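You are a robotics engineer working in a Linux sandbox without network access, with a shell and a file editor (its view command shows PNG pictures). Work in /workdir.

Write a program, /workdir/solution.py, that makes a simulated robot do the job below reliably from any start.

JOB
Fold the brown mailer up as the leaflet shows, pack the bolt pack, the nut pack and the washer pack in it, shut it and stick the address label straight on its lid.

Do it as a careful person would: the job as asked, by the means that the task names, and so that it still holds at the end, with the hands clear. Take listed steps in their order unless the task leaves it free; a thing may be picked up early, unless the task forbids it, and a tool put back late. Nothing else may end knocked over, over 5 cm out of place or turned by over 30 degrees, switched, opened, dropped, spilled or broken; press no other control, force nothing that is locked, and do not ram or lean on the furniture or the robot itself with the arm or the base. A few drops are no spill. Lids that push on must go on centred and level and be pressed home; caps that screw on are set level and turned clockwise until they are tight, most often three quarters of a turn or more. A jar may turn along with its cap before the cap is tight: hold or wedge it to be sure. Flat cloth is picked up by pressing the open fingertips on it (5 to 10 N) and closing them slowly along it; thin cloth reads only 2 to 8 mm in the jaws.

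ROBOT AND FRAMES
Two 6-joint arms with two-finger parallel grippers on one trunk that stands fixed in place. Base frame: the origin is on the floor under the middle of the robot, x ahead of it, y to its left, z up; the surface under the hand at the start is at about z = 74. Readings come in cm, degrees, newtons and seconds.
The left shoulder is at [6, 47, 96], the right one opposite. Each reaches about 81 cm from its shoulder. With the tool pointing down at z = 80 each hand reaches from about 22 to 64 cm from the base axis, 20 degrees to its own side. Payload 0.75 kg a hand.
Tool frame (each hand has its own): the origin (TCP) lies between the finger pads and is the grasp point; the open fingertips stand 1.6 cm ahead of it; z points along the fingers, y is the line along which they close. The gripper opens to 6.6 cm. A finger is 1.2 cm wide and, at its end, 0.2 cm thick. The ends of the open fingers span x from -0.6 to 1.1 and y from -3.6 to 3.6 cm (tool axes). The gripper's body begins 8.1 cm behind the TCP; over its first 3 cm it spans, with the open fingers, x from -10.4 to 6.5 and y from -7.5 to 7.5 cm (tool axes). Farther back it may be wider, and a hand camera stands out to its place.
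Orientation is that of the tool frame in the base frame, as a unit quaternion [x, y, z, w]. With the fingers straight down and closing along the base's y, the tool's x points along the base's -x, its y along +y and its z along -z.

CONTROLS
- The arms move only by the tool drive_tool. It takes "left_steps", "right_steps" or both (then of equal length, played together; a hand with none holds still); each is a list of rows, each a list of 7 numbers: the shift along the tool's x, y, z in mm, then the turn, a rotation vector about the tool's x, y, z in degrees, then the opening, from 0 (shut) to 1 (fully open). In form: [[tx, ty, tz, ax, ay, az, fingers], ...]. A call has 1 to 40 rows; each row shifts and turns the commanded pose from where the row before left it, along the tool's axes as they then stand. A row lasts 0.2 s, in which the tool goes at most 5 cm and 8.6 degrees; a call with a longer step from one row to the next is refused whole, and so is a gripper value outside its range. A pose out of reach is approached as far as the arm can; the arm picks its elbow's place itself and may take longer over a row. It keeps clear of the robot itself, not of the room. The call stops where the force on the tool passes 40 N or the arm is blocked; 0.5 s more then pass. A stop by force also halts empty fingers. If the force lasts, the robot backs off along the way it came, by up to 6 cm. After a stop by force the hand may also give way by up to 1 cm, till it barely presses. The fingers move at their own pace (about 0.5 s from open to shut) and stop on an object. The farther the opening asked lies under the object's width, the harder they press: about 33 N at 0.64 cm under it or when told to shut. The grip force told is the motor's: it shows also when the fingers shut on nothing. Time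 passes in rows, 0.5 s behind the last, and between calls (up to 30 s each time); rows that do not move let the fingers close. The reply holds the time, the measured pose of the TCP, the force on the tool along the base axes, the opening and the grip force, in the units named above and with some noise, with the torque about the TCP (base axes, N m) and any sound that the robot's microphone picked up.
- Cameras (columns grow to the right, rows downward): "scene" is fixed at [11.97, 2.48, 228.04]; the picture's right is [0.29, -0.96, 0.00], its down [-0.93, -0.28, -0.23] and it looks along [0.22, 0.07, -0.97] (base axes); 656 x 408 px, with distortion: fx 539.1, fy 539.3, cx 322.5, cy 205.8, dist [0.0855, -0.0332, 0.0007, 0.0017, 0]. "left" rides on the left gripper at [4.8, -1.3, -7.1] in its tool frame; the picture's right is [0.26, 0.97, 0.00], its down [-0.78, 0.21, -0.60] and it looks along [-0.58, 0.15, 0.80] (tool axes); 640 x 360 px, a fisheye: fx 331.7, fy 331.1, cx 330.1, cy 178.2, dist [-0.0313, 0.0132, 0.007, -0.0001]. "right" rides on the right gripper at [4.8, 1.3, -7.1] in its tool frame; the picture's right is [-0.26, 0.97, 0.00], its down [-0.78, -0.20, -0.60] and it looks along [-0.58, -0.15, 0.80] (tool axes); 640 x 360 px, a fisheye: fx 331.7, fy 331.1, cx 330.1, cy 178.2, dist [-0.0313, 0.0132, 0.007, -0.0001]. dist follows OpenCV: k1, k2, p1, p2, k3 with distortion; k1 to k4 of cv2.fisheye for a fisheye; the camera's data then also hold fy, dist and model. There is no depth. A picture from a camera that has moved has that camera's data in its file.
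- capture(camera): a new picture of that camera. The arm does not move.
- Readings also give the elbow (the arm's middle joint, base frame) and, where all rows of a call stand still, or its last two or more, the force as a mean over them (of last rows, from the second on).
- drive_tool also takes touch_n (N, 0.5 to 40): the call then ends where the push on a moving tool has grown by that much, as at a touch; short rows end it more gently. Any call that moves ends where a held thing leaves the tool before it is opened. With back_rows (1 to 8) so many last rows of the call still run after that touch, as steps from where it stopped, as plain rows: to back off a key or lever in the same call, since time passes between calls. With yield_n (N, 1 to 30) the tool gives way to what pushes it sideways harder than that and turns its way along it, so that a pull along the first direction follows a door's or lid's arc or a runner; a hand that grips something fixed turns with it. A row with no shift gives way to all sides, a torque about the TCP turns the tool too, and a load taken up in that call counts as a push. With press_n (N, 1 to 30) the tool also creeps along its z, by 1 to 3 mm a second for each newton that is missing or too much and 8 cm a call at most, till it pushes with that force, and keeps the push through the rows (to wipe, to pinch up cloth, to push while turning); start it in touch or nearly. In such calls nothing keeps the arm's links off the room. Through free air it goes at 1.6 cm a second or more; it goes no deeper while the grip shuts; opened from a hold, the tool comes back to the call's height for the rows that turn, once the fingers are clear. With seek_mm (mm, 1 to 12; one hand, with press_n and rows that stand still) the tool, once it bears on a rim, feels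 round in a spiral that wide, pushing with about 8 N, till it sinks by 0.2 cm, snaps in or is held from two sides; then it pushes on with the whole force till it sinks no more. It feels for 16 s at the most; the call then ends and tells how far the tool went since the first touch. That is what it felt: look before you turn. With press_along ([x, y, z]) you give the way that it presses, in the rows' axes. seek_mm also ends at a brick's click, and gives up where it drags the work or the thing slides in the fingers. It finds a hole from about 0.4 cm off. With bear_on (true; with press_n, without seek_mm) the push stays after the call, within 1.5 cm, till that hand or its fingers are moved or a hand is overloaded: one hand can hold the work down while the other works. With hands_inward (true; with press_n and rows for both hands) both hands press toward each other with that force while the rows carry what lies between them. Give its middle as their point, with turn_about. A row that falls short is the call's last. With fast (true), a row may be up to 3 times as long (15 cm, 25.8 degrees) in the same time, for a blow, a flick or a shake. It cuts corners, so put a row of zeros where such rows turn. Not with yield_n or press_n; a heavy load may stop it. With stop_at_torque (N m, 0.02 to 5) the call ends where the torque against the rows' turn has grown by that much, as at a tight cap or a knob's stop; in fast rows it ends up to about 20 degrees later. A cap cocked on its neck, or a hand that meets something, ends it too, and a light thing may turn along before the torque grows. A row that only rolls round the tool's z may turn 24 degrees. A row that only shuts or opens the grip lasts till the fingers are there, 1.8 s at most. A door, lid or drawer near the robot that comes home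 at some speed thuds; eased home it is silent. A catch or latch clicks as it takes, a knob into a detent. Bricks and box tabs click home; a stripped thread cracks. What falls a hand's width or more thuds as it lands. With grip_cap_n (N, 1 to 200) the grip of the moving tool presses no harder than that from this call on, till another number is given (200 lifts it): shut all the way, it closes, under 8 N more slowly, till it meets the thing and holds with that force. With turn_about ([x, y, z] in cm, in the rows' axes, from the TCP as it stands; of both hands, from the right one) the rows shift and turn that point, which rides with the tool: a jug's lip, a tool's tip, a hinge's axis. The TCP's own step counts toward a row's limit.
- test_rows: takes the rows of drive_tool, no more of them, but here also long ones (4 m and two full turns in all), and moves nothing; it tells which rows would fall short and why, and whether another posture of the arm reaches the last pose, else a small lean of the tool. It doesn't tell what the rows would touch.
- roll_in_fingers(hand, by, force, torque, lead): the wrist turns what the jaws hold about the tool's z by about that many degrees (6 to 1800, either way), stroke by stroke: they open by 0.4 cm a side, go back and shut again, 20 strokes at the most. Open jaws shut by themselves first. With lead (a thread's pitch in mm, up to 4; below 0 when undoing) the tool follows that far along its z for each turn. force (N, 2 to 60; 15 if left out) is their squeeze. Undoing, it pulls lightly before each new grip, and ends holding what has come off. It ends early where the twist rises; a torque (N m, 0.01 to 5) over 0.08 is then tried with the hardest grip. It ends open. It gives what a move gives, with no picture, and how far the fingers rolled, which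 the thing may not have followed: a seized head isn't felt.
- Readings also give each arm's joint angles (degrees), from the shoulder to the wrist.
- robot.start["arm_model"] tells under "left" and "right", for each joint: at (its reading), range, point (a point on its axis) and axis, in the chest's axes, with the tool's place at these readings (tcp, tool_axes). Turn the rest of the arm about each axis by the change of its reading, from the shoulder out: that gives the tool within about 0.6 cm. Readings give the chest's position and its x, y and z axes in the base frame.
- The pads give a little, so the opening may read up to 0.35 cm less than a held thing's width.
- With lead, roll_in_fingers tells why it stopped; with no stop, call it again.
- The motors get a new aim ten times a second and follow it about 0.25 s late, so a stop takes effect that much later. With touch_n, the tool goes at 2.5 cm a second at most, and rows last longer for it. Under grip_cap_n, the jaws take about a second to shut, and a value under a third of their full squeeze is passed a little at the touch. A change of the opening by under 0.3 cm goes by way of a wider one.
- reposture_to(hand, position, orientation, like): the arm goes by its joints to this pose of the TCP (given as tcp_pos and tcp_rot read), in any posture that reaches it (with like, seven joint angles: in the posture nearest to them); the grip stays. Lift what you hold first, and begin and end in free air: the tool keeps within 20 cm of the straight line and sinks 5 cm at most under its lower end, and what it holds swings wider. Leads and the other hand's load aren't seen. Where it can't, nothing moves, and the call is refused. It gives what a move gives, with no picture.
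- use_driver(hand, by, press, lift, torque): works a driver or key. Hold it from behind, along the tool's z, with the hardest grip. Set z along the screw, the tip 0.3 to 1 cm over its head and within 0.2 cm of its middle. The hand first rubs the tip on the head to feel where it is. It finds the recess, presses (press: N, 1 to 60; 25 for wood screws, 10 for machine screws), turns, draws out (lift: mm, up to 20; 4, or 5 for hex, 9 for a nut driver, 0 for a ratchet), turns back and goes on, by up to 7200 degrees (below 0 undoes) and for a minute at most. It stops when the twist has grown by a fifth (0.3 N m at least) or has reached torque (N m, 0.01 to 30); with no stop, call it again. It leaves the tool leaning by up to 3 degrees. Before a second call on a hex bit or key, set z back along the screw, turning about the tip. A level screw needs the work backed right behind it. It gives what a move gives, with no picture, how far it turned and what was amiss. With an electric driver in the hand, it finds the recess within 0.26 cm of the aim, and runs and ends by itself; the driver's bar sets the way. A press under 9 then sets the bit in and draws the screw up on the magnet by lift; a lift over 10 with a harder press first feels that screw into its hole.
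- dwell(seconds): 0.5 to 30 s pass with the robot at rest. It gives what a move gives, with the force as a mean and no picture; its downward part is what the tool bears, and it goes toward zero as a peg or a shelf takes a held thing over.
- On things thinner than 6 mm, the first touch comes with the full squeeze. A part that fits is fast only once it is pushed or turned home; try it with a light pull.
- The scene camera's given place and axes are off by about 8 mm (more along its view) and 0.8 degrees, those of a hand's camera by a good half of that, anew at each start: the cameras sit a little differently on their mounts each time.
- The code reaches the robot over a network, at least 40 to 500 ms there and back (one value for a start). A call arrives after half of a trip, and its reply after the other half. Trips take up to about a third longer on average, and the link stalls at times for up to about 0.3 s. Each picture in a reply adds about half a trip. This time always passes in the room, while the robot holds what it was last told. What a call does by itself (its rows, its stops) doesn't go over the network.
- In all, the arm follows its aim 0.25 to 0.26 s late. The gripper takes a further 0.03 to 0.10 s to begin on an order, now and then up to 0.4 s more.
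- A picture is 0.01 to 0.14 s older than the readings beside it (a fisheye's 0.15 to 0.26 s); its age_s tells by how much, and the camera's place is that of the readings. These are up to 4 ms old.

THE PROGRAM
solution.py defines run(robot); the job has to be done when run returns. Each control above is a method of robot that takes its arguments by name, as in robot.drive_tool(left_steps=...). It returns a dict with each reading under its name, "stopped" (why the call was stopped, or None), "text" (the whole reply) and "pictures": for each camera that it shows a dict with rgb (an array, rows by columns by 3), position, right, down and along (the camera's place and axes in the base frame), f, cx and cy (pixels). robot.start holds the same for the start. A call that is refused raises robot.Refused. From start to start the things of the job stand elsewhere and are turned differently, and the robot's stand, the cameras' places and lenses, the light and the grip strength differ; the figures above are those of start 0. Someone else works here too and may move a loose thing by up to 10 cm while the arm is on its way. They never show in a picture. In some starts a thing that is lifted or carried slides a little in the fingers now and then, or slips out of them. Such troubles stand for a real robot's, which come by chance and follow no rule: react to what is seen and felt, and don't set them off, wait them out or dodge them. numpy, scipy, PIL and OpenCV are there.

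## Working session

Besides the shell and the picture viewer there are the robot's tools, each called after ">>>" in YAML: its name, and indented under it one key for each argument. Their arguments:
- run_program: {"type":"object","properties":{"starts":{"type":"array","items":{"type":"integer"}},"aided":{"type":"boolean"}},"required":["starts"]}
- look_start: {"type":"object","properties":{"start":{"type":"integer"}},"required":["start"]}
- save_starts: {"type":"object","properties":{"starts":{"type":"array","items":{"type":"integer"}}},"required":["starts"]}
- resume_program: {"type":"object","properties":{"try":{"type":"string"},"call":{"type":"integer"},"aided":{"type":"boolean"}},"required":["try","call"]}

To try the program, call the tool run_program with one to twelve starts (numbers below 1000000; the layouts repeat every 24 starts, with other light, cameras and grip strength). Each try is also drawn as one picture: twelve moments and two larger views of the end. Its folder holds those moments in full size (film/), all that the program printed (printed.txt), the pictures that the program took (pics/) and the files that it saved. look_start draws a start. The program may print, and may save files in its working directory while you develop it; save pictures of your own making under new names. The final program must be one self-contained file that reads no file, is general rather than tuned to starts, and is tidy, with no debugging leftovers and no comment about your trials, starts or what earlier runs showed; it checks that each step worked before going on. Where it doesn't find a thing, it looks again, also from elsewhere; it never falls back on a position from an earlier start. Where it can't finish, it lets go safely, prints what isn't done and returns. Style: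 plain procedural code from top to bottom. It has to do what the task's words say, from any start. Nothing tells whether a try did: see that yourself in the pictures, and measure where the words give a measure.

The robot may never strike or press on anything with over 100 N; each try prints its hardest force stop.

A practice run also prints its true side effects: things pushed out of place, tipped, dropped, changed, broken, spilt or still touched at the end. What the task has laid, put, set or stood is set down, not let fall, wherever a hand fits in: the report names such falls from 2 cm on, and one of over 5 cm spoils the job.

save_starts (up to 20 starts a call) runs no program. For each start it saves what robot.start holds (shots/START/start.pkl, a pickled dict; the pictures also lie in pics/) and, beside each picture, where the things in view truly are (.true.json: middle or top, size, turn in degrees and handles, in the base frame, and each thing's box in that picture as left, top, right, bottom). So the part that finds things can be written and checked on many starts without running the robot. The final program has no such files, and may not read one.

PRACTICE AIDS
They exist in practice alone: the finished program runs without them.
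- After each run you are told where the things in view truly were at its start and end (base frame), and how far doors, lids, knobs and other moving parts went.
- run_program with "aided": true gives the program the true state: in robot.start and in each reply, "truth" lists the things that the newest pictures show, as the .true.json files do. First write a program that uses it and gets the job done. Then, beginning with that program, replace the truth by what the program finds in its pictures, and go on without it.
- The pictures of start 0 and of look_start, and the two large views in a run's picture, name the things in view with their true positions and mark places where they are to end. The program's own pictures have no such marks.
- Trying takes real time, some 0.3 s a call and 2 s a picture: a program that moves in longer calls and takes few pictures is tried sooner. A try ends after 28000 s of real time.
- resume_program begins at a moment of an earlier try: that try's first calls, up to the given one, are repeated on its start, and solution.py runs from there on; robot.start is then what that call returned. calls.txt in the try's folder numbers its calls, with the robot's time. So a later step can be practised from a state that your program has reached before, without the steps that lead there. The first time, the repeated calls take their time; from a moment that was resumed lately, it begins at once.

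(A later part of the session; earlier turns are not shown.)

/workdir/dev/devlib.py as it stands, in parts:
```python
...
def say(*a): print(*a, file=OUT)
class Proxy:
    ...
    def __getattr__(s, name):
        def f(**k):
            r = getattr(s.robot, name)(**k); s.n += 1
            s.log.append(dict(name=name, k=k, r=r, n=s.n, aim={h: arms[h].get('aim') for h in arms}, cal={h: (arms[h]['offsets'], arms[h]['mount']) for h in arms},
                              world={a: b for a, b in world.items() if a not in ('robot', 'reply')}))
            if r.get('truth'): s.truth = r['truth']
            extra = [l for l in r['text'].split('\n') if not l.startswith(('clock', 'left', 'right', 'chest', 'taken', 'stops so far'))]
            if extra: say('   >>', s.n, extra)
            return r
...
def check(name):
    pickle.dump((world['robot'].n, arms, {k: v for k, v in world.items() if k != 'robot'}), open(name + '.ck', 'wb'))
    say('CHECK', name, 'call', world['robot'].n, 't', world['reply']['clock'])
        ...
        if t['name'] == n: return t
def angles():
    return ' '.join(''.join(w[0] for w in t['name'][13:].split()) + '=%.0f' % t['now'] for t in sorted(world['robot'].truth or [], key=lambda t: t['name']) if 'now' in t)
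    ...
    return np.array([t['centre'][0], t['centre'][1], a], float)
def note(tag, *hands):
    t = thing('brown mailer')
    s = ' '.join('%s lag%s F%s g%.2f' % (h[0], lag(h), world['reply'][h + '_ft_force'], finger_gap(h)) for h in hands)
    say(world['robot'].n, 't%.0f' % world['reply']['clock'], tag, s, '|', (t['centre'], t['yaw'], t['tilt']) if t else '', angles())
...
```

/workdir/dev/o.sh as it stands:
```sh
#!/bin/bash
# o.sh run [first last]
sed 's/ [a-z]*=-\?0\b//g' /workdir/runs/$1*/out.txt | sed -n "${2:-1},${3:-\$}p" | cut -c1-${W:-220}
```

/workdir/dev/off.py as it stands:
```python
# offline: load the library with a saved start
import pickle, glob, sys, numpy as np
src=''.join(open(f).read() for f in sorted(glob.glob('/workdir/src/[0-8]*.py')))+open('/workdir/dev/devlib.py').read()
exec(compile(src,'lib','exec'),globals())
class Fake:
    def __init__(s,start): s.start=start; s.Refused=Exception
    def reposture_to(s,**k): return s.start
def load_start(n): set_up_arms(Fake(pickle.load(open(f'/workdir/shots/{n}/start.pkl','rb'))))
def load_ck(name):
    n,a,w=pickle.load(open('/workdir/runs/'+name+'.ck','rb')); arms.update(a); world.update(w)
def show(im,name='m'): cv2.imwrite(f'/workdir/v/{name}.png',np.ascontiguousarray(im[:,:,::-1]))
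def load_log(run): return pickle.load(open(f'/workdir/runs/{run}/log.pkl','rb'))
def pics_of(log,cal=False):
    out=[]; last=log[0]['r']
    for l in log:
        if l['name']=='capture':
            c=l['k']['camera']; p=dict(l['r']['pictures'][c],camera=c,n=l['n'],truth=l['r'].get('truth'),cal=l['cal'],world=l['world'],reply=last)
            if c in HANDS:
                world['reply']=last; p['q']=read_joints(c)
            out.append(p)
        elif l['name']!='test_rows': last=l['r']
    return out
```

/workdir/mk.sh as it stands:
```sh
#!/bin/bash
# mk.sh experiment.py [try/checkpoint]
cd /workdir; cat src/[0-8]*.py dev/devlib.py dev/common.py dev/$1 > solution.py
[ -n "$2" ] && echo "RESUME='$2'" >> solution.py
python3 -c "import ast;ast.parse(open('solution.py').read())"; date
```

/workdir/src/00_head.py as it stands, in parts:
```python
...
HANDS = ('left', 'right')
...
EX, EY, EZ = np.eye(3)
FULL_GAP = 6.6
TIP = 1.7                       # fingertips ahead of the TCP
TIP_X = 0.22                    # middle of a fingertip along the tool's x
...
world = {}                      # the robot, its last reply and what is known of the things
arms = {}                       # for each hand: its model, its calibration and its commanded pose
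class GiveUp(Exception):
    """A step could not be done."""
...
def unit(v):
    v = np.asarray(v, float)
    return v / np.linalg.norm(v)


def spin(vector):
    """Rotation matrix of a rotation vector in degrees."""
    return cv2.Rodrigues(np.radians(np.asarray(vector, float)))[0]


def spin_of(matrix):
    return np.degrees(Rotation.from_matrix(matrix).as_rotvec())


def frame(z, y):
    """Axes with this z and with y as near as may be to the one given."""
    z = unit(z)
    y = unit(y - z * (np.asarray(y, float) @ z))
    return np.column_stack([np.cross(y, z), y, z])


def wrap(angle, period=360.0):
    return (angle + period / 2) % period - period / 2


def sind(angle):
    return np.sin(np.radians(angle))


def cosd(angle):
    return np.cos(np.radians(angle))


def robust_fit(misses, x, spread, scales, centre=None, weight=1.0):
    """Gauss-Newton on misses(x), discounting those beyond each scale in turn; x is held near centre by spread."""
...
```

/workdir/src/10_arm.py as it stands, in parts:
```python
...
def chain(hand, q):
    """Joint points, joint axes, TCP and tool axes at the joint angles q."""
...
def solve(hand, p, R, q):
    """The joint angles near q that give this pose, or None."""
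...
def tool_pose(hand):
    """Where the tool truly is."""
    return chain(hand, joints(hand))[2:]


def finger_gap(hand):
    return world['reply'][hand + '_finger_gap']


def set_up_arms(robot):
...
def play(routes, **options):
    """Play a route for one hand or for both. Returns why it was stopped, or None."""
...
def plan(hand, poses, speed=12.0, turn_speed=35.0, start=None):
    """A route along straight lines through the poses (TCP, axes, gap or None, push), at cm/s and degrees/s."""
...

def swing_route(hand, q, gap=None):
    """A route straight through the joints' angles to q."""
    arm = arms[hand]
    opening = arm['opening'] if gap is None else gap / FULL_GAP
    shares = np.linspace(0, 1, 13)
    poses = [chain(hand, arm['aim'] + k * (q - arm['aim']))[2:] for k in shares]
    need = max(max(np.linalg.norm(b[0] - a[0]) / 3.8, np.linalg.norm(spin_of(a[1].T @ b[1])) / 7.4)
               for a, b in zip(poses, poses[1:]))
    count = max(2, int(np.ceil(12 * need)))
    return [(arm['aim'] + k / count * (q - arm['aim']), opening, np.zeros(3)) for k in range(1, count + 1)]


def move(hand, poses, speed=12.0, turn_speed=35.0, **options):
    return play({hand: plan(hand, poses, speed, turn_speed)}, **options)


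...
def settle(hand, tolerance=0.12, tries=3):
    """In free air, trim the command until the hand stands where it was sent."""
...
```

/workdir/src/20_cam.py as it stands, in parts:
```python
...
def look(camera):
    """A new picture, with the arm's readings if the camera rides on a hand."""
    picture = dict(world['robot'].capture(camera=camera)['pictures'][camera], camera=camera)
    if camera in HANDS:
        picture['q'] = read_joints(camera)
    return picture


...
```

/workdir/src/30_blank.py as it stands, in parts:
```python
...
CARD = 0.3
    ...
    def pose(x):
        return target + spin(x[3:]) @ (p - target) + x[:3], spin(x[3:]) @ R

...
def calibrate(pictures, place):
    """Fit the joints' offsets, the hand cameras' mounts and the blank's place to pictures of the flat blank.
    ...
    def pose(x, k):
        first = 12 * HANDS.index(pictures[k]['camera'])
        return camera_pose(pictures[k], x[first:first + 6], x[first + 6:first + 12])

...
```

View /workdir/v/lf6.png

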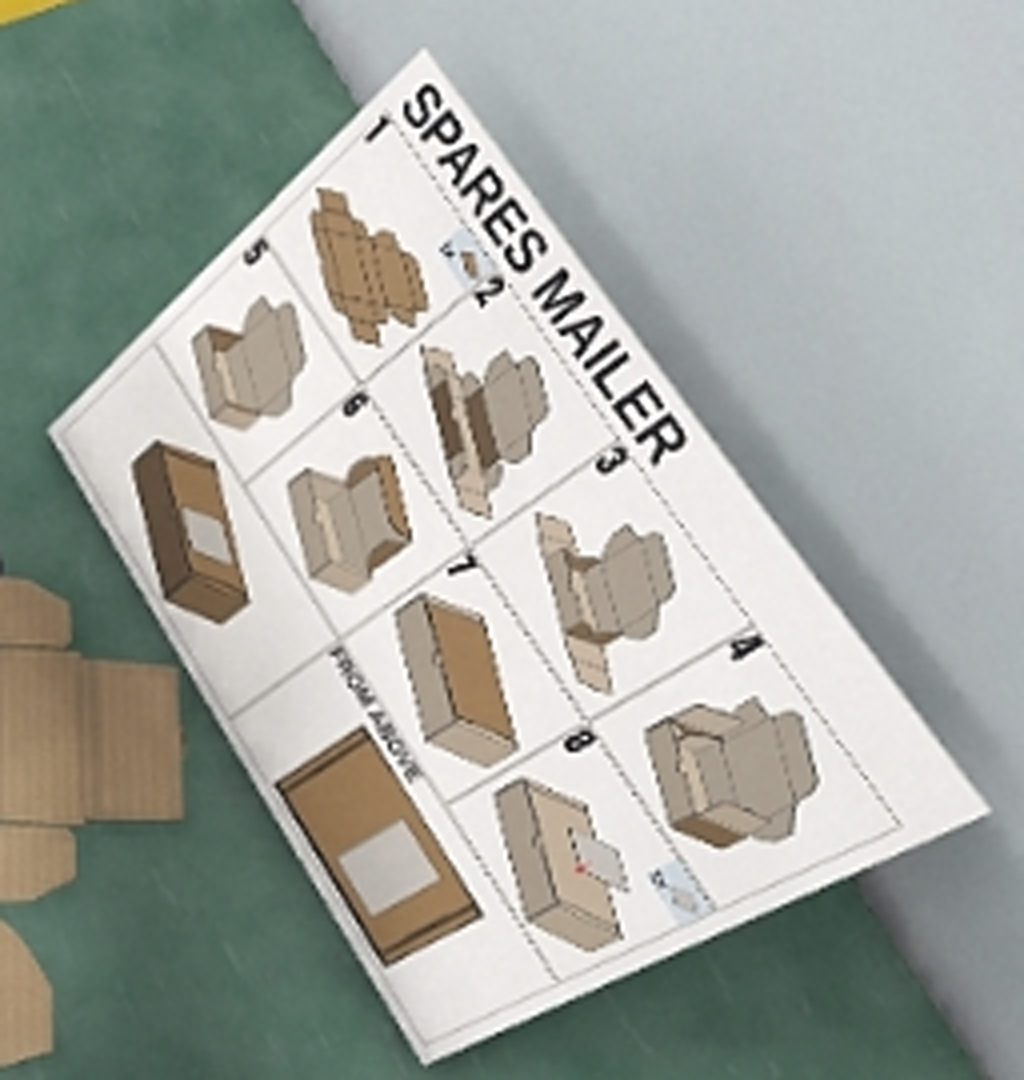

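```bash
cd /workdir; python3 -c "
import json
d=json.load(open('shots/20/pics/000_scene.true.json'))
for t in (d if isinstance(d,list) else d['things']): 
    if 'tube' not in t['name']: print({k:v for k,v in t.items() if k!='box'})
" | cut -c1-420; dev/o.sh 014 | tail -32
```

```text
{'name': 'brown mailer', 'centre': [40.9, -0.7, 74.1], 'size': [17.1, 10.3, 0.3], 'yaw': -88.0, 'tilt': 0, 'foot_top_z': [74.0, 74.3]}
{'name': 'bolt pack', 'centre': [57.6, 14.9, 75.0], 'size': [7.6, 3.8, 2.0], 'yaw': 19.0, 'tilt': 0, 'foot_top_z': [74.0, 76.0]}
{'name': 'brown mailer inside', 'top': [41.3, -0.7, 74.3], 'size': [12.7, 7.6], 'yaw': -88.0}
{'name': 'nut pack', 'centre': [45.2, 23.0, 74.9], 'size': [4.8, 4.4, 1.8], 'yaw': 88.0, 'tilt': 0, 'foot_top_z': [74.0, 75.8]}
{'name': 'washer pack', 'centre': [64.6, 41.4, 74.9], 'size': [5.8, 3.2, 1.8], 'yaw': 117.0, 'tilt': 0, 'foot_top_z': [74.0, 75.8]}
{'name': 'address label', 'centre': [50.4, -29.4, 81.5], 'size': [5.6, 7.6, 0.0], 'yaw': -93.0, 'tilt': 0, 'foot_top_z': [81.5, 81.6]}
{'name': 'brown mailer right front ear', 'centre': [33.7, -11.4, 74.1], 'handles': [[34.1, -13.1, 74.1]], 'moves': 'turns', 'axis': [-1.0, -0.03, 0.0], 'pivot': [33.4, -9.2, 74.1], 'now': -0.0, 'shut_open': [90.0, 0.0]}
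{'name': 'brown mailer front wall', 'centre': [33.3, -0.9, 74.1], 'moves': 'turns', 'axis': [-0.03, 1.0, 0.0], 'pivot': [35.7, -0.9, 74.1], 'now': 0.0, 'shut_open': [90.0, 0.0]}
{'name': 'brown mailer left front ear', 'centre': [33.1, 9.5, 74.1], 'handles': [[33.4, 11.3, 74.1]], 'moves': 'turns', 'axis': [1.0, 0.03, 0.0], 'pivot': [32.9, 7.3, 74.1], 'now': -0.0, 'shut_open': [90.0, 0.0]}
{'name': 'brown mailer right outer wall', 'centre': [41.2, -11.8, 74.1], 'moves': 'turns', 'axis': [-1.0, -0.03, 0.0], 'pivot': [41.1, -9.3, 74.1], 'now': -0.0, 'shut_open': [90.0, 0.0]}
{'name': 'brown mailer left inner wall', 'centre': [40.4, 16.0, 74.1], 'handles': [[40.4, 17.7, 74.1]], 'moves': 'turns', 'axis': [1.0, 0.03, 0.0], 'pivot': [40.5, 13.5, 74.1], 'now': 0.0, 'shut_open': [90.0, 0.0]}
{'name': 'brown mailer left wall top', 'centre': [40.5, 13.2, 74.1], 'moves': 'turns', 'axis': [1.0, 0.03, 0.0], 'pivot': [40.5, 12.9, 74.1], 'now': -0.0, 'shut_open': [90.0, 0.0]}
{'name': 'brown mailer right wall top', 'centre': [41.3, -14.6, 74.1], 'moves': 'turns', 'axis': [-1.0, -0.03, 0.0], 'pivot': [41.3, -14.3, 74.1], 'now': -0.0, 'shut_open': [90.0, 0.0]}
{'name': 'brown mailer left outer wall', 'centre': [40.6, 10.4, 74.1], 'moves': 'turns', 'axis': [1.0, 0.03, 0.0], 'pivot': [40.6, 7.9, 74.1], 'now': -0.0, 'shut_open': [90.0, 0.0]}
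{'name': 'brown mailer right inner wall', 'centre': [41.3, -17.4, 74.1], 'handles': [[41.4, -19.1, 74.1]], 'moves': 'turns', 'axis': [-1.0, -0.03, 0.0], 'pivot': [41.3, -15.0, 74.1], 'now': 0.0, 'shut_open': [90.0, 0.0]}
{'name': 'brown mailer right back ear', 'centre': [48.7, -11.0, 74.1], 'handles': [[48.3, -12.7, 74.1]], 'moves': 'turns', 'axis': [-1.0, -0.03, 0.0], 'pivot': [48.8, -8.7, 74.1], 'now': 0.0, 'shut_open': [90.0, 0.0]}
[ 9.94 10.4   0.04] [9.95 4.4  0.32]
41 t63 closed r lag[ 0.11 -0.1   0.01] F[12.5, 9.5, 9.3] g5.40 | ([41.0, -0.7, 74.2], -88.0, 0) fw=8
43 t64 lean8 r lag[-0.02 -0.17  0.02] F[8.1, 5.9, 11.0] g5.37 | ([41.0, -0.8, 74.1], -89.0, 0) bw=9 fw=8 rbe=12
7.8
44 t65 lean16 r lag[-0.33 -0.13 -0.09] F[8.5, 4.9, 11.2] g4.54 | ([41.1, -0.8, 74.2], -89.0, 0) fw=8
0.1
45 t66 lean24 r lag[-0.31 -0.13 -0.14] F[4.1, 4.8, 11.8] g4.32 | ([41.1, -0.8, 74.2], -89.0, 0) fw=8
0.1
46 t67 lean32 r lag[-0.31 -0.11 -0.19] F[3.8, 4.4, 11.7] g4.29 | ([41.1, -0.8, 74.2], -89.0, 0) fw=8
0.0
48 t69 open r lag[-0.03 -0.09 -0.39] F[0.2, 0.7, -5.3] g6.40 | ([40.5, -1.1, 74.2], -89.0, 0) fw=8
swing left [ 39.54  36.44  94.15  57.46  35.81 -94.47]
52 t75 held l lag[0.14 0.08 0.03] F[-3.5, 5.6, 18.3] g5.00 | ([40.5, -1.1, 74.1], -89.0, 0) fw=8
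swing right [ 70.43  24.79 110.44 -64.88  35.57  37.31]
56 t81 down r lag[-0.   -0.07 -0.07] F[-1.7, -6.6, 7.5] g6.37 | ([40.6, -1.1, 74.1], -89.0, 0) fw=8
[  5.07 -11.     0.13]
CHECK down call 57 t 80.6
58 t82 in r lag[-1.18  0.62 -0.01] F[-8.6, -7.6, 12.3] g6.59 | ([40.6, -1.1, 74.1], -89.0, 0) fw=8
[  4.45 -10.52   0.19]
60 t85 top45 r lag[-1.07  0.03 -1.15] F[-3.6, 1.8, -9.8] g6.59 | ([40.8, -1.2, 74.2], -88.0, 0) fw=28 low=1
61 t88 back r lag[-0.33 -0.11 -0.23] F[-1.2, -2.2, 4.2] g6.59 | ([40.8, -1.2, 74.1], -88.0, 0) fw=12 low=1
62 t91 top70 r lag[-1.27 -0.05 -1.06] F[-5.8, -2.4, -8.7] g6.59 | ([41.3, -1.1, 74.1], -86.0, 0) fw=41 low=1
63 t93 back r lag[ 0.01  0.17 -0.15] F[1.1, 1.2, 3.8] g6.59 | ([41.3, -1.0, 74.1], -86.0, 0) fw=18 low=1
64 t96 top90 r lag[-0.2   0.03 -0.14] F[-3.6, -7.3, 3.1] g6.59 | ([41.3, -1.0, 74.1], -86.0, 0) fw=18 low=1
65 t99 back r lag[ 0.1   0.   -0.06] F[0.9, 1.0, 3.5] g6.59 | ([41.3, -1.0, 74.1], -86.0, 0) fw=18 low=1
66 t102 top105 r lag[-0.25 -0.14 -0.17] F[-4.1, -6.7, 3.5] g6.59 | ([41.3, -1.0, 74.1], -86.0, 0) fw=18 low=1
67 t104 back r lag[-0.17 -0.05 -0.3 ] F[5.2, 8.0, -5.1] g6.59 | ([41.3, -1.0, 74.1], -86.0, 0) fw=18 low=1
68 t107 top120 r lag[-0.21  0.01 -0.06] F[-4.5, -7.3, 2.6] g6.59 | ([41.3, -1.0, 74.1], -86.0, 0) fw=18 low=1
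69 t110 back r lag[-0.09 -0.01 -0.08] F[4.2, 7.3, -4.7] g6.59 | ([41.3, -1.1, 74.1], -86.0, 0) fw=18 low=1
70 t113 top135 r lag[-0.25  0.04 -0.08] F[-4.7, -7.4, 4.3] g6.59 | ([41.3, -1.1, 74.1], -86.0, 0) fw=18 low=1
71 t115 back r lag[-0.08 -0.02 -0.16] F[5.0, 7.9, -4.5] g6.59 | ([41.3, -1.1, 74.1], -86.0, 0) fw=18 low=1
72 t131 dwell  | ([41.3, -1.1, 74.1], -86.0, 0) fw=18 low=1
```

```bash
cd /workdir; sed -i "/world\['tip misses'\]/d" src/30_blank.py
cat > src/40_model.py <<'EOF'
# ---------------------------------------------------------------- the mailer as hinged panels

def panel_table():
    """Each panel: its parent, a point on its crease, the crease's axis and its corners in the flat blank."""
    def both(half):
        return half + [(-x, y) for x, y in half[::-1]]

    table = {'floor': (None, (0, 0), (0, 0), both([(8.58, -5.15), (8.58, 5.15)])),
             'front': ('floor', (0, -5.15), (-1, 0), both([(8.25, -10.15), (8.25, -5.15)])),
             'back': ('floor', (0, 5.15), (1, 0), both([(8.25, 5.15), (8.25, 10.15)])),
             'lid': ('back', (0, 10.15), (1, 0), both([(7.5, 10.15), (7.5, 20.15)])),
             'flap': ('lid', (0, 20.15), (1, 0), both([(7.07, 20.15), (7.07, 22.7), (6.85, 23.4), (6.4, 24.0), (5.8, 24.37), (5.1, 24.5)]))}
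    ear = [(8.25, 5.45), (12.55, 5.45), (12.92, 5.9), (12.92, 8.4), (10.5, 9.8), (8.25, 9.97)]
    wing = [(7.47, 10.25), (8.2, 10.45), (8.9, 10.87), (9.7, 11.6), (10.6, 12.9), (11.25, 14.0), (11.6, 14.85), (11.6, 18.13), (7.47, 19.47)]
    for side, s in (('left', -1), ('right', 1)):
        for name, parent, crease, corners in (
                (' front ear', 'front', 8.24, [(x, -y) for x, y in ear]), (' back ear', 'back', 8.24, ear), (' wing', 'lid', 7.47, wing),
                (' outer', 'floor', 8.58, [(8.58, -5.32), (13.58, -5.32), (13.58, 5.32), (8.58, 5.32)]),
                (' top', side + ' outer', 13.58, [(13.58, -4.92), (14.26, -4.92), (14.26, 4.92), (13.58, 4.92)]),
                (' inner', side + ' top', 14.26, [(14.26, -4.88), (19.05, -4.62), (19.05, 4.62), (14.26, 4.88)])):
            table[side + name] = (parent, (s * crease, 0), (0, -s), [(s * x, y) for x, y in corners])
    panels = {}
    for name, (parent, point, axis, corners) in table.items():
        corners = np.array(corners, float)
        along = np.roll(corners, -1, axis=0) - corners
        out = np.c_[along[:, 1], -along[:, 0]] / np.linalg.norm(along, axis=1, keepdims=True)
        out *= np.sign(out[0] @ (corners[0] - corners.mean(axis=0)))
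        panels[name] = dict(parent=parent, point=np.r_[point, CARD / 2], axis=np.r_[axis, 0.0], corners=corners, out=out,
                            reach=np.sum(out * corners, axis=1))
    return panels


PANELS = panel_table()
CREASES = list(PANELS)[1:]
SIGN = {'left': -1, 'right': 1}
OTHER = {'left': 'right', 'right': 'left'}


def folded(angles):
    """For each panel, the turn and shift from the flat blank to the mailer's frame."""
    frames = {'floor': (np.eye(3), np.zeros(3))}
    for name in CREASES:
        panel = PANELS[name]
        R, p = frames[panel['parent']]
        turn = spin(angles[name] * panel['axis'])
        frames[name] = (R @ turn, p + R @ (panel['point'] - turn @ panel['point']))
    return frames


def on_panel(name, point, **changes):
    """Where a point of the flat blank lies in the mailer's frame, with some creases at other angles."""
    R, p = folded({**world['angles'], **changes})[name]
    return R @ np.asarray(point, float) + p


def mailer_pose(place=None):
    place = world['place'] if place is None else place
    return spin(place[2] * EZ), np.array([place[0], place[1], world['table']])


def panel_distances(points, angles=None):
    """How far each point of the base frame lies from each panel."""
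    R, p = mailer_pose()
    points = (points - p) @ R
    distances = {}
    for name, (R, p) in folded(angles or world['angles']).items():
        flat = (points - p) @ R
        beside = np.maximum(np.max(flat[:, :2] @ PANELS[name]['out'].T - PANELS[name]['reach'], axis=1), 0)
        distances[name] = np.hypot(beside, flat[:, 2] - CARD / 2) - CARD / 2
    return distances


# ---------------------------------------------------------------- room for the arms

FINGER_BALLS = np.array([(x, (inner + outer) / 2, z, (outer - inner) / 2) for z, low, high, inner, outer in (
    (1.5, -0.15, 0.6, 0.0, 0.3), (0.9, -0.3, 0.6, 0.05, 0.55), (0.1, -0.45, 0.6, 0.1, 0.85), (-0.9, -0.7, 0.65, 0.2, 1.3),
    (-2.1, -0.95, 0.7, 0.3, 1.75), (-3.7, -1.4, 0.8, 0.45, 2.3), (-5.3, -1.65, 1.45, 0.6, 2.5), (-6.8, -0.9, 0.9, 0.6, 2.5))
    for x in (low, (low + high) / 2, high)])
BODY_BALLS = np.array([(x, y, -8.7, 1.4) for x in (-0.7, 0.7) for y in np.linspace(-6.1, 6.1, 8)]
                      + [(x, y, -10.7, 2.5) for x in (-1.4, 0.3) for y in (-1.2, 1.2)]
                      + [(-5.5, 0, -11.5, 2.5), (-8.1, 0, -11.5, 2.5), (0, 0, -15, 3.8), (0, 0, -18, 4), (0, 0, -21, 4)])
TIP_BALLS = np.r_[0:12, len(FINGER_BALLS):len(FINGER_BALLS) + 12]


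def arm_balls(hand, q, gap):
    """Balls that fill the fingers, the gripper and the forearm: their middles and radii."""
    points, _, p, R = chain(hand, q)
    finger = FINGER_BALLS + [0, gap / 2, 0, 0]
    balls = np.vstack([finger, finger * [1, -1, 1, 1], BODY_BALLS, [(5.2, 1.3 * SIGN[hand], -8.4, 1.7), (3.2, 0, -9.5, 1.5)]])
    forearm = np.linspace(points[4], points[2], 8)[1:]
    return np.vstack([balls[:, :3] @ R.T + p, forearm]), np.r_[balls[:, 3], np.full(len(forearm), 3.8)]


def room(hand, q, gap, tips=True, angles=None, other=None):
    """The least distance of an arm from the things round it, and which thing that is."""
    centres, radii = arm_balls(hand, q, gap)
    other_centres, other_radii = arm_balls(OTHER[hand], *(other or (arms[OTHER[hand]]['aim'], arms[OTHER[hand]]['opening'] * FULL_GAP)))
    distances = panel_distances(centres, angles)
    distances['table'] = centres[:, 2] - world['table']
    for name, (middle, yaw, half) in world['obstacles'].items():
        distances[name] = np.linalg.norm(np.maximum(np.abs((centres - middle) @ spin(yaw * EZ)) - half, 0), axis=1)
    if not tips:
        for values in distances.values():
            values[TIP_BALLS] = 99
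    distances['other arm'] = np.min(np.linalg.norm(centres[:, None] - other_centres, axis=2) - other_radii, axis=1)
    return min((np.min(values - radii), name) for name, values in distances.items())


EOF
cat > src/50_travel.py <<'EOF'
# ---------------------------------------------------------------- travel through free air

def postures(hand, p, R):
    """All sets of joint angles, elbow up, that give this pose."""
    wrist = p - 20 * R[:, 2] - arms[hand]['points'][0]
    found = []
    for roll, bend in ((0, 70), (90, 50), (-90, 50), (0, -40), (150, 60), (-150, 60)):
        q = np.array([np.degrees(np.arctan2(wrist[1], wrist[0])) * -SIGN[hand] * -1, 25.0, 90.0, roll, bend, 0.0])
        q[0] *= np.sign(arms[hand]['axes'][0][2]) * SIGN[hand]
        q[5] = spin_of(chain(hand, q)[3].T @ R)[2] * np.sign(chain(hand, q)[1][5] @ chain(hand, q)[3][:, 2])
        q = solve(hand, p, R, q)
        if q is not None and all(np.abs(q - known).max() > 2 for known in found):
            found.append(q)
    return found


EOF
cat > dev/t1.py <<'EOF'
exec(open('/workdir/dev/off.py').read())
load_start(20)
for h in HANDS:
    a=arms[h]; print(h,a['points'],a['axes'],a['at'],a['limits'],a['tcp'],a['tool'],sep='\n')
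EOF
python3 dev/t1.py
```

```text
left
[[  6.01  47.01  91.2 ]
 [  6.01  47.01  96.  ]
 [ 11.26  40.82 125.49]
 [ 24.16  25.62 127.01]
 [ 30.6   18.   127.77]
 [ 30.45  18.16 117.29]]
[[ 0.    0.   -1.  ]
 [ 0.76  0.65  0.  ]
 [ 0.76  0.65  0.  ]
 [-0.64  0.76 -0.08]
 [ 0.76  0.65 -0.  ]
 [ 0.01 -0.02  1.  ]]
[49.7   4.15 81.5   0.04 95.52 49.45]
[[-175.  175.]
 [-104.   70.]
 [   2.  178.]
 [-175.  175.]
 [-105.  126.]
 [-175.  175.]]
[ 30.33  18.3  107.79]
[[-1.    0.   -0.01]
 [ 0.    1.    0.02]
 [ 0.01  0.02 -1.  ]]
right
[[  5.99 -46.99  91.19]
 [  5.99 -46.99  96.  ]
 [ 13.83 -32.74 121.9 ]
 [ 23.39 -15.39 124.7 ]
 [ 28.17  -6.72 126.1 ]
 [ 28.05  -6.91 115.63]]
[[ 0.    0.    1.  ]
 [-0.88  0.48  0.  ]
 [-0.88  0.48  0.  ]
 [ 0.48  0.87  0.14]
 [-0.88  0.48  0.  ]
 [-0.01 -0.02 -1.  ]]
[61.17 20.91 61.05  0.09 99.27 60.84]
[[-175.  175.]
 [-104.   70.]
 [   2.  178.]
 [-175.  175.]
 [-105.  126.]
 [-175.  175.]]
[ 27.94  -7.08 106.13]
[[-1.   -0.01 -0.01]
 [-0.01  1.   -0.02]
 [ 0.01 -0.02 -1.  ]]
```

```bash
cd /workdir; cat > src/50_travel.py <<'EOF'
# ---------------------------------------------------------------- travel through free air

NO_PUSH = np.zeros(3)


def postures(hand, p, R):
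    """All sets of joint angles, elbow up, that give this pose."""
    wrist = p - 20 * R[:, 2]
    out = wrist - arms[hand]['points'][0]
    q = np.array([SIGN[hand] * np.degrees(np.arctan2(out[1], out[0])), 20.0, 90.0, 0, 0, 0])
    for _ in range(8):
        points, axes, _, straight = chain(hand, q)
        J = np.cross(axes[:3], points[4] - points[:3]).T
        q[:3] += np.clip(np.degrees(np.linalg.solve(J.T @ J + np.eye(3), J.T @ (wrist - points[4]))), -25, 25)
    basis = frame(np.cross(axes[3], axes[4]), axes[4])
    turn = basis.T @ R @ straight.T @ basis
    roll, bend = np.degrees(np.arctan2(turn[1, 0], -turn[2, 0])), np.degrees(np.arccos(np.clip(turn[0, 0], -1, 1)))
    twist = np.degrees(np.arctan2(turn[0, 1], turn[0, 2])) * np.sign(axes[5] @ axes[3])
    found = [solve(hand, p, R, np.r_[q[:3], wrap(roll + flip), sign * bend, wrap(twist + flip)]) for flip, sign in ((0, 1), (180, -1))]
    return [q for q in found if q is not None]


def home(hand):
    return np.array([25.0, -5, 95, 0, 85, 0]) + arms[hand]['offsets']


def swing_room(hand, first, last, gap):
    """The least room along a swing of the joints, less at its ends than is asked in its middle."""
    travel = np.abs(last - first) @ [1.0, 1.0, 0.9, 0.5, 0.5, 0.25]
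    shares = np.linspace(0, 1, int(travel / 2.5) + 3)[1:-1]
    least = 99
    for k in shares[np.argsort(np.abs(shares - 0.5))]:
        least = min(least, room(hand, first + k * (last - first), gap)[0] + max(0.0, 1.7 - 0.15 * travel * min(k, 1 - k)))
        if least < 0:
            break
    return least


def way_to(hand, goal, gap):
    """Postures through which the arm swings to the goal with room to spare."""
    start = arms[hand]['aim']
    up, back = np.array([0, -16, 4, 0, 0, 0]), np.array([-18, -22, 14, 0, 0, 0])
    ways = [[], [(start + goal) / 2 + up], [start + up, goal + up], [start + back, goal + back], [start + up, goal + back],
            [start + back, goal + up], [start + 2 * up, goal + 2 * up], [start + up, home(hand), goal + up],
            [start + back, home(hand), goal + back]]
    dice = np.random.default_rng(0)
    ways += [[end + dice.normal(size=6) * [12, 8, 10, 12, 12, 12] + up for end in (start, goal)] for _ in range(25)]
    for way in ways:
        if all(swing_room(hand, a, b, gap) > 2.0 for a, b in zip([start] + way, way + [goal])):
            return way + [goal]
    return None


def swing_to(hand, goal, gap=None):
    """Swing the arm to these joint angles, round whatever is in the way. Returns whether there was a way."""
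    gap = arms[hand]['opening'] * FULL_GAP if gap is None else gap
    way = way_to(hand, goal, max(gap, arms[hand]['opening'] * FULL_GAP))
    if way is None:
        return False
    route = []
    for first, last in zip([arms[hand]['aim']] + way, way):
        route += swing_route(hand, first, last, gap)
    stopped = play({hand: route + route[-1:]})
    if stopped:
        raise GiveUp('the %s arm was stopped on its way: %s' % (hand, stopped))
    return True


def fit_postures(hand, poses):
    """The postures at the first pose from which the hand can follow the other poses, the best first."""
    rated = []
    for q in postures(hand, *poses[0][:2]):
        try:
            route = np.array([q] + [step[0] for step in plan(hand, poses[1:], 15, 40, start=(q, 1.0, NO_PUSH))])
        except GiveUp:
            continue
        rated.append((np.abs(q - arms[hand]['aim']).max() + 0.5 * abs(q[3]) + 10 * max(0, 20 - np.abs(route[:, 4]).min()), q))
    return [q for _, q in sorted(rated, key=lambda pair: pair[0])]


def approach(hand, poses):
    """Travel to the first of these poses, in a posture from which the others can be reached."""
    for q in fit_postures(hand, poses):
        if swing_to(hand, q, poses[0][2]):
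            return
    raise GiveUp('the %s hand finds no way to %s' % (hand, np.round(poses[0][0], 1)))


def go_home(hand):
    if not swing_to(hand, home(hand)):
        raise GiveUp('the %s arm finds no way back' % hand)


def at(R, point, where, gap=None, push=NO_PUSH):
    """The pose in which a point of the tool lies at `where`; the axes, place and push are in the mailer's frame."""
    turn, origin = mailer_pose()
    return origin + turn @ (np.asarray(where, float) - R @ point), turn @ R, gap, turn @ np.asarray(push, float)


def where_is(hand, point):
    """Where a point of the tool is, in the mailer's frame."""
    (p, R), (turn, origin) = tool_pose(hand), mailer_pose()
    return (p + R @ point - origin) @ turn


def fingertip(y=0.0):
    return np.array([TIP_X, y, TIP])


def backed(pose, by, gap=None):
    """The pose drawn back along the fingers."""
    return pose[0] - by * pose[1][:, 2], pose[1], pose[2] if gap is None else gap, NO_PUSH


def raised(pose, by, gap=None):
    return pose[0] + by * EZ, pose[1], pose[2] if gap is None else gap, NO_PUSH


EOF
python3 - <<'EOF'
s=open('src/10_arm.py').read()
a=s.index('def swing_route'); b=s.index('def move(')
s=s[:a]+'''def swing_route(hand, first, last, gap):
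    """A route straight through the joints' angles."""
    poses = [chain(hand, first + k * (last - first))[2:] for k in np.linspace(0, 1, 13)]
    need = max(max(np.linalg.norm(b[0] - a[0]) / 4.0, np.linalg.norm(spin_of(a[1].T @ b[1])) / 7.6)
               for a, b in zip(poses, poses[1:]))
    count = max(2, int(np.ceil(12 * need)))
    return [(first + k / count * (last - first), gap / FULL_GAP, np.zeros(3)) for k in range(1, count + 1)]


'''+s[b:]
open('src/10_arm.py','w').write(s)
EOF
cat > dev/common.py <<'EOF'
DOWN = frame(-EZ, EY)
def mp(x, y, z):
    R, p = mailer_pose(); return R @ np.array([x, y, z], float) + p
def views(h, centre):
    s = 1 if h == 'left' else -1
    out = []
    for roll, tilt, side, dist in ((-20, 10, 0, 27), (40, 5, 22, 26), (95, 25, -10, 30), (115, 30, 5, 26), (30, 15, -28, 27)):
        arm_dir = unit(np.r_[centre[:2] - [6, 47 * s], 0])
        across = np.cross(EZ, arm_dir)
        R = spin(arm_dir * side * s) @ spin(-across * tilt) @ frame(-EZ, spin(s * (roll - 50) * EZ) @ across * 1.0)
        al = R @ [-.58, .15 * s, .8]
        eye = centre - al * dist; p = eye - R @ [4.8, -1.3 * s, -7.1]
        q = solve(h, p, R, [50, 30, 80, 0, 60, 0])
        if q is not None and p[2] > 82: out.append(q)
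    return out
def calib(robot):
    set_up_arms(robot)
    world.update(place=true_place(), angles=dict.fromkeys(CREASES, 0.0), obstacles={'trunk': (np.array([-10., 0, 60]), 0, np.array([26.5, 60, 23.5]))})
    world['true0'] = true_place()
    for h in HANDS: go_home(h)
    pics = []
    for h in HANDS:
        for q in views(h, mp(0, 4, 0)):
            if swing_to(h, q, FULL_GAP): pics.append(look(h))
            else: say('no way', h, q)
        go_home(h)
    t = time.time()
    place, shares = calibrate(pics, world['place'] + [1, -1, 1])
    say(place, world['place'], world['table'], np.array(shares), time.time() - t, [(arms[h]['offsets'], arms[h]['mount']) for h in HANDS])
    world['place'] = place; world['true0'] = true_place()
def camto(h, eye, target, up):
    s = 1 if h == 'right' else -1
    Rc = Rotation.from_matrix(np.column_stack([[-.26*s,.97,0],[-.78,-.2*s,-.6],[-.58,-.15*s,.8]])).as_matrix()
    R = frame(np.array(target, float) - eye, np.array(up, float)) @ Rc.T
    return (np.array(eye) - R @ [4.8, 1.3 * s, -7.1], R, None, np.zeros(3))
def sync():
    """shift the calibrated place by how far the truth moved; take the true angles"""
    t = true_place()
    d = t - world['true0']; d[2] = wrap(d[2]); world['place'] = world['place'] + d
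    world['true0'] = t
    world['angles'].update(true_angles())
def report(h, poses, tag='', angles=None):
    """least room of the body along the poses"""
    qs = fit_postures(h, poses)
    if not qs: say(tag, h, 'UNREACHABLE'); return
    route = plan(h, poses[1:], start=(qs[0], poses[0][2] / FULL_GAP, NO_PUSH))
    r = min((*room(h, q, o * FULL_GAP, False, angles), k) for k, (q, o, _) in enumerate(route))
    Q = np.array([q for q, _, _ in route])
    say(tag, h, 'room %.1f %s at %d/%d' % (*r, len(route)), Q.min(0).round(), Q.max(0).round())
EOF
python3 - <<'EOF'
s=open('/workdir/dev/devlib.py').read()
a=s.index('def angles()'); b=s.index('def note(')
s=s[:a]+'''LONG = {'front': 'front wall', 'back': 'back wall', 'lid': 'lid', 'flap': 'tuck flap'}
for _s in HANDS: LONG.update({_s + ' ' + a: _s + ' ' + b for a, b in (('front ear', 'front ear'), ('back ear', 'back ear'), ('wing', 'lid wing'), ('outer', 'outer wall'), ('top', 'wall top'), ('inner', 'inner wall'))})
def true_angles(truth=None):
    T = {t['name']: t for t in truth or world['robot'].truth or []}
    return {k: T['brown mailer ' + v]['now'] for k, v in LONG.items() if 'now' in T.get('brown mailer ' + v, {})}
def angles():
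    A = true_angles()
    return ' '.join(''.join(w[0] for w in LONG[k].split()) + '=%.0f' % A[k] for k in LONG if k in A) + ' ?' * (len(A) < 16) + ','.join(''.join(w[0] for w in LONG[k].split()) for k in LONG if k not in A)
def true_place(truth=None):
    T = {t['name']: t for t in truth or world['robot'].truth or []}
    t = T['brown mailer']; x = np.array([t['centre'][0], t['centre'][1], t['yaw']], float)
    if t['tilt'] > 1: return x
    rows = [(np.array(T[n]['pivot'][:2]), np.array(v)) for n, v in (('brown mailer front wall', (0, -5.15)), ('brown mailer back wall', (0, 5.15)),
            ('brown mailer left outer wall', (-8.58, 0)), ('brown mailer right outer wall', (8.58, 0))) if n in T and 'pivot' in T[n]]
    return robust_fit(lambda y: np.concatenate([spin(y[2] * EZ)[:2, :2] @ v + y[:2] - p for p, v in rows] + [(y - x) * [1, 1, .1]]), x, [1, 1, 1], [.2, .2])
'''+s[b:]
s=s.replace("self.truth","self.truth").replace("if r.get('truth'): s.truth = r['truth']","if r.get('truth'): s.truth = r['truth']")
open('/workdir/dev/devlib.py','w').write(s)
EOF
cat > dev/e9.py <<'EOF'
def pinch(h, X, lean0, lean1, a=0.65, f=15, cap=10):
    th = world['angles']['front']
    def P(lean, z, gap, cg, f=0): return at(spin(-lean * EX) @ frame(-EZ, -EY), fingertip(-cg / 2), (X, -5.15 + a, z), gap, (0, 0, -f))
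    length = a + 5 * cosd(th) + 0.15 * sind(th)
    g = length + 0.55
    approach(h, [P(lean0, 5, g, g), P(lean0, .3, g, g), P(lean1, .3, g, g)])
    move(h, [P(lean0, 1.1, g, g)], 6); settle(h)
    move(h, [P(lean0, 0.25, g, g, f)], 2); note('down', h); say(where_is(h, fingertip(-g / 2)), where_is(h, fingertip(g / 2)))
    move(h, [P(lean0, 0.25, length - .9, length - .2, f)], 2.5, grip_cap_n=cap); note('closed', h)
    cg = finger_gap(h)
    for lean in np.linspace(lean0, lean1, 3)[1:]:
        move(h, [P(lean, 0.25, cg - 1.0, cg, f)], 12, 41); note('lean%d' % lean, h)
    move(h, [P(lean, 0.25, 6.4, 6.4, f), P(lean, 1.2, 6.4, 6.4), P(lean, 6, 6.4, 6.4)], 8, 15, grip_cap_n=200); note('open', h); sync()
def main(robot):
    calib(robot); look('scene'); sync(); check('cal')
    h = 'right'
    pinch(h, 2, -3, 22); pinch(h, 2, -2, 30, cap=12); look(h)
    check('pinched')
    go_home(h)
    RL = frame([sind(45), 0, -cosd(45)], EY); c = np.array([0.72, 0, 1.7])
    hold = [at(RL, c, (0, 2.2, 6), 4), at(RL, c, (0, 2.2, 1)), at(RL, c, (0, 2.2, .3), None, (0, 0, -20))]
    report('left', hold); approach('left', hold)
    move('left', hold[1:2], 6); settle('left'); move('left', hold[2:], 2); note('held', 'left')
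    RR = frame([0, sind(45), -cosd(45)], [0, -1, -1]); g = 3.5; c = fingertip(g / 2)
    def edge(a, depth): return at(RR, c, on_panel('front', (2, -10.15, 0), front=a) + depth * RR[:, 2] - 0.1 * EZ, g)
    def arc(a, r, f=0): return at(RR, c, on_panel('front', (2, -5.15 - r, -0.1), front=a), g, f * np.array([0, sind(a), cosd(a)]))
    th = world['angles']['front']
    d0 = min(1.8, (5 * sind(th) - .45) / sind(45))
    e = edge(th, d0); e0 = (e[0] - mailer_pose()[0] @ [0, 0.8, 0], *e[1:])
    poses = [backed(e0, 6), e0, e, edge(th + 15, d0), edge(max(45, th + 25), 1.8), arc(60, 3.3)]
    report(h, poses + [arc(150, 3.3)]); approach(h, poses + [arc(150, 3.3)])
    move(h, [backed(e0, 1)], 6); settle(h)
    for k, p in enumerate(poses[1:]): move(h, [p], 4); note('p%d' % k, h)
    last = 60
    for top in (60, 90, 110, 130, 150):
        move(h, [arc(a, 3.3, 6) for a in np.arange(last, top + 1, 10)], 5); note('top%d' % top, h, 'left')
        last = max(20, top - 70)
        move(h, [arc(a, 3.3) for a in np.arange(top, last - 1, -10)], 5); note('back', h)
    world['reply'] = robot.dwell(seconds=15); note('dwell'); look(h)
EOF
cat > dev/t1.py <<'EOF'
exec(open('/workdir/dev/off.py').read())
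load_start(20)
world.update(place=np.array([40.9,-.7,-88]), angles=dict.fromkeys(CREASES, 0.0), obstacles={'trunk': (np.array([-10., 0, 60]), 0, np.array([26.5, 60, 23.5]))})
rng=np.random.default_rng(1)
for h in HANDS:
    print(chain(h,home(h))[2:], room(h,home(h),6.6))
    bad=0
    for k in range(100):
        q=rng.uniform([20,-10,40,-170,-100,-170],[90,60,140,170,120,170])
        f=postures(h,*chain(h,q)[2:])
        if not any(np.abs(x-q).max()<1 for x in f): bad+=1; print(q,f)
    t=time.time(); print(bad,way_to(h,home(h),6.6),time.time()-t)
EOF
python3 dev/t1.py
```

```text
(array([ 37.79,  32.18, 106.5 ]), array([[-0.9 ,  0.42,  0.08],
       [ 0.42,  0.91, -0.04],
       [-0.09, -0.  , -1.  ]])) (np.float64(25.453099635071478), 'other arm')
0 [array([25., -5., 95.,  0., 85.,  0.])] 0.04053831100463867
(array([ 37.77, -32.18, 106.51]), array([[-0.9 , -0.42,  0.08],
       [-0.42,  0.91,  0.04],
       [-0.09,  0.  , -1.  ]])) (np.float64(28.77770667169789), 'trunk')
0 [array([25., -5., 95.,  0., 85.,  0.])] 0.0730140209197998
```

```bash
cd /workdir; ./mk.sh e9.py
```

```text
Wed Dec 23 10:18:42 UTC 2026
```

>>> run_program:
  starts: [20]
  aided: true

```text
start 20: the program ran to its end; ended at 58 s after 37 calls; force stops 0; side effects: none; picture: runs/015_start20/film.png
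truly, at the start (base frame, cm): brown mailer middle [40.9, -0.7, 74.1], turned -88.0 degrees; bolt pack middle [57.6, 14.9, 75.0], turned 19.0 degrees; brown mailer inside top [41.3, -0.7, 74.3], turned -88.0 degrees; nut pack middle [45.2, 23.0, 74.9], turned 88.0 degrees; washer pack middle [64.6, 41.4, 74.9], turned 117.0 degrees; address label middle [50.4, -29.4, 81.5], turned -93.0 degrees; brown mailer right front ear middle [33.7, -11.4, 74.1], turned to -0.0 degrees (shut 90.0, open 0.0); brown mailer front wall middle [33.3, -0.9, 74.1], turned to 0.0 degrees (shut 90.0, open 0.0); brown mailer left front ear middle [33.1, 9.5, 74.1], turned to -0.0 degrees (shut 90.0, open 0.0); brown mailer right outer wall middle [41.2, -11.8, 74.1], turned to -0.0 degrees (shut 90.0, open 0.0); brown mailer left inner wall middle [40.4, 16.0, 74.1], turned to 0.0 degrees (shut 90.0, open 0.0); brown mailer left wall top middle [40.5, 13.2, 74.1], turned to -0.0 degrees (shut 90.0, open 0.0); brown mailer right wall top middle [41.3, -14.6, 74.1], turned to -0.0 degrees (shut 90.0, open 0.0); brown mailer left outer wall middle [40.6, 10.4, 74.1], turned to -0.0 degrees (shut 90.0, open 0.0); brown mailer right inner wall middle [41.3, -17.4, 74.1], turned to 0.0 degrees (shut 90.0, open 0.0); brown mailer right back ear middle [48.7, -11.0, 74.1], turned to 0.0 degrees (shut 90.0, open 0.0)
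truly, at the end (base frame, cm): brown mailer middle [41.0, -0.7, 74.2], turned -88.0 degrees; bolt pack middle [57.6, 14.9, 75.0], turned 19.0 degrees; brown mailer inside top [41.4, -0.7, 74.3], turned -88.0 degrees; nut pack middle [45.2, 23.0, 74.9], turned 88.0 degrees; washer pack middle [64.6, 41.4, 74.9], turned 117.0 degrees; address label middle [50.4, -29.4, 81.5], turned -93.0 degrees; brown mailer front wall middle [33.4, -0.9, 74.5], turned to 8.3 degrees (shut 90.0, open 0.0); brown mailer right front ear middle [33.8, -11.4, 74.5], turned to 0.0 degrees (shut 90.0, open 0.0); brown mailer right outer wall middle [41.3, -11.8, 74.2], turned to 0.6 degrees (shut 90.0, open 0.0); brown mailer left front ear middle [33.2, 9.5, 74.5], turned to 0.0 degrees (shut 90.0, open 0.0); brown mailer right wall top middle [41.4, -14.6, 74.2], turned to 0.0 degrees (shut 90.0, open 0.0); brown mailer left outer wall middle [40.6, 10.4, 74.2], turned to 0.1 degrees (shut 90.0, open 0.0); brown mailer back wall middle [48.6, -0.5, 74.2], turned to -0.0 degrees (shut 90.0, open 0.0); brown mailer right inner wall middle [41.5, -17.4, 74.2], turned to -0.0 degrees (shut 90.0, open 0.0); brown mailer right back ear middle [48.8, -10.9, 74.2], turned to 0.0 degrees (shut 90.0, open 0.0); brown mailer left wall top middle [40.5, 13.2, 74.2], turned to -0.0 degrees (shut 90.0, open 0.0)
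truly, parts that move: brown mailer right front ear turns from 90 (shut) to 0 (open) degrees: -0 at the start, -0 to -0 on the way, 0 at the end; brown mailer front wall turns from 90 (shut) to 0 (open) degrees: 0 at the start, 0 to 28.6 on the way, 8.3 at the end; brown mailer left front ear turns from 90 (shut) to 0 (open) degrees: -0 at the start, -0 to -0 on the way, 0 at the end; brown mailer right outer wall turns from 90 (shut) to 0 (open) degrees: -0 at the start, -0 to 0.6 on the way, 0.6 at the end; brown mailer left inner wall turns from 90 (shut) to 0 (open) degrees: 0 at the start, 0 to 0 on the way, 0 at the end; brown mailer left wall top turns from 90 (shut) to 0 (open) degrees: -0 at the start, -0 to -0 on the way, -0 at the end; brown mailer right wall top turns from 90 (shut) to 0 (open) degrees: -0 at the start, -0 to -0 on the way, 0 at the end; brown mailer left outer wall turns from 90 (shut) to 0 (open) degrees: -0 at the start, -0 to 0.1 on the way, 0.1 at the end
 g), P(lean1, .3, g, g)])
    ~~~~~~~~^^^^^^^^^^^^^^^^^^^^^^^^^^^^^^^^^^^^^^^^^^^^^^^^^^^^^^^^^^^^^^^^
  File "solution.py", line 729, in approach
    raise GiveUp('the %s hand finds no way to %s' % (hand, np.round(poses[0][0], 1)))
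<run_path>.GiveUp: the right hand finds no way to [34.  -2.6 80.6]
```

```bash
cd /workdir; dev/o.sh 015
```

```text
[ 41.51  -0.58 -88.16] [ 40.86  -0.71 -88.13] 74.00193211471066 [1.   0.   0.99 1.   0.   1.   0.9  0.95 0.99 0.93] 2.051098108291626 [(array([ 1.61,  0.29, -0.09, -3.78, -1.99,  3.25]), array([-0.19, -0.2 , -0.36,  0.56
CHECK cal call 27 t 41.2
33 t52 down r lag[-0.05 -0.12 -0.18] F[-6.1, -8.1, 18.7] g6.18 | ([40.9, -0.7, 74.1], -88.0, 0) ?l,tf,lbe,llw,liw,rlw
[ 2.14 -4.55  0.07] [  2.14 -10.75  -0.25]
34 t53 closed r lag[-0.22 -0.11 -0.17] F[-4.4, -4.6, 19.5] g5.67 | ([40.8, -0.7, 74.1], -88.0, 0) ?l,tf,lbe,llw,liw,rlw
35 t55 lean9 r lag[-0.09 -0.15 -0.19] F[-6.0, -7.9, 17.8] g5.62 | ([40.9, -0.7, 74.1], -88.0, 0) fw=15 ?l,tf,lbe,llw,liw,rlw
36 t56 lean22 r lag[-0.09 -0.16 -0.22] F[-10.2, -10.4, 18.3] g5.51 | ([40.9, -0.7, 74.1], -88.0, 0) fw=29 ?l,tf,lbe,llw,liw,rlw
37 t58 open r lag[-0.07  0.1  -0.3 ] F[1.0, 1.3, -5.3] g6.40 | ([41.0, -0.7, 74.2], -88.0, 0) fw=8 row=1 ?l,tf,lbe,llw,liw,rlw
Traceback (most recent call last):
  File "solution.py", line 812, in run
    try: main(px)
         ~~~~^^^^
  File "solution.py", line 881, in main
    pinch(h, 2, -3, 22); pinch(h, 2, -2, 30, cap=12); look(h)
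                         ~~~~~^^^^^^^^^^^^^^^^^^^^^^
  File "solution.py", line 870, in pinch
    approach(h, [P(lean0, 5, g, g), P(lean0, .3, g, g), P(lean1, .3, g, g)])
    ~~~~~~~~^^^^^^^^^^^^^^^^^^^^^^^^^^^^^^^^^^^^^^^^^^^^^^^^^^^^^^^^^^^^^^^^
  File "solution.py", line 729, in approach
    raise GiveUp('the %s hand finds no way to %s' % (hand, np.round(poses[0][0], 1)))
<run_path>.GiveUp: the right hand finds no way to [34.  -2.6 80.6]
```

```bash
cd /workdir; sed -i "s/    calib(robot); look('scene'); sync(); check('cal')/    pass/; s/pinch(h, 2, -3, 22); pinch(h, 2, -2, 30, cap=12)/pinch(h, 4, -3, 22); pinch(h, 4, -2, 26, cap=12)/" dev/e9.py
python3 - <<'EOF'
s=open('/workdir/dev/devlib.py').read()
s=s.replace(""" + ' ?' * (len(A) < 16) + ','.join(''.join(w[0] for w in LONG[k].split()) for k in LONG if k not in A)""","")
open('/workdir/dev/devlib.py','w').write(s)
EOF
./mk.sh e9.py 015_start20/cal
```

```text
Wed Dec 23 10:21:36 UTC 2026
```

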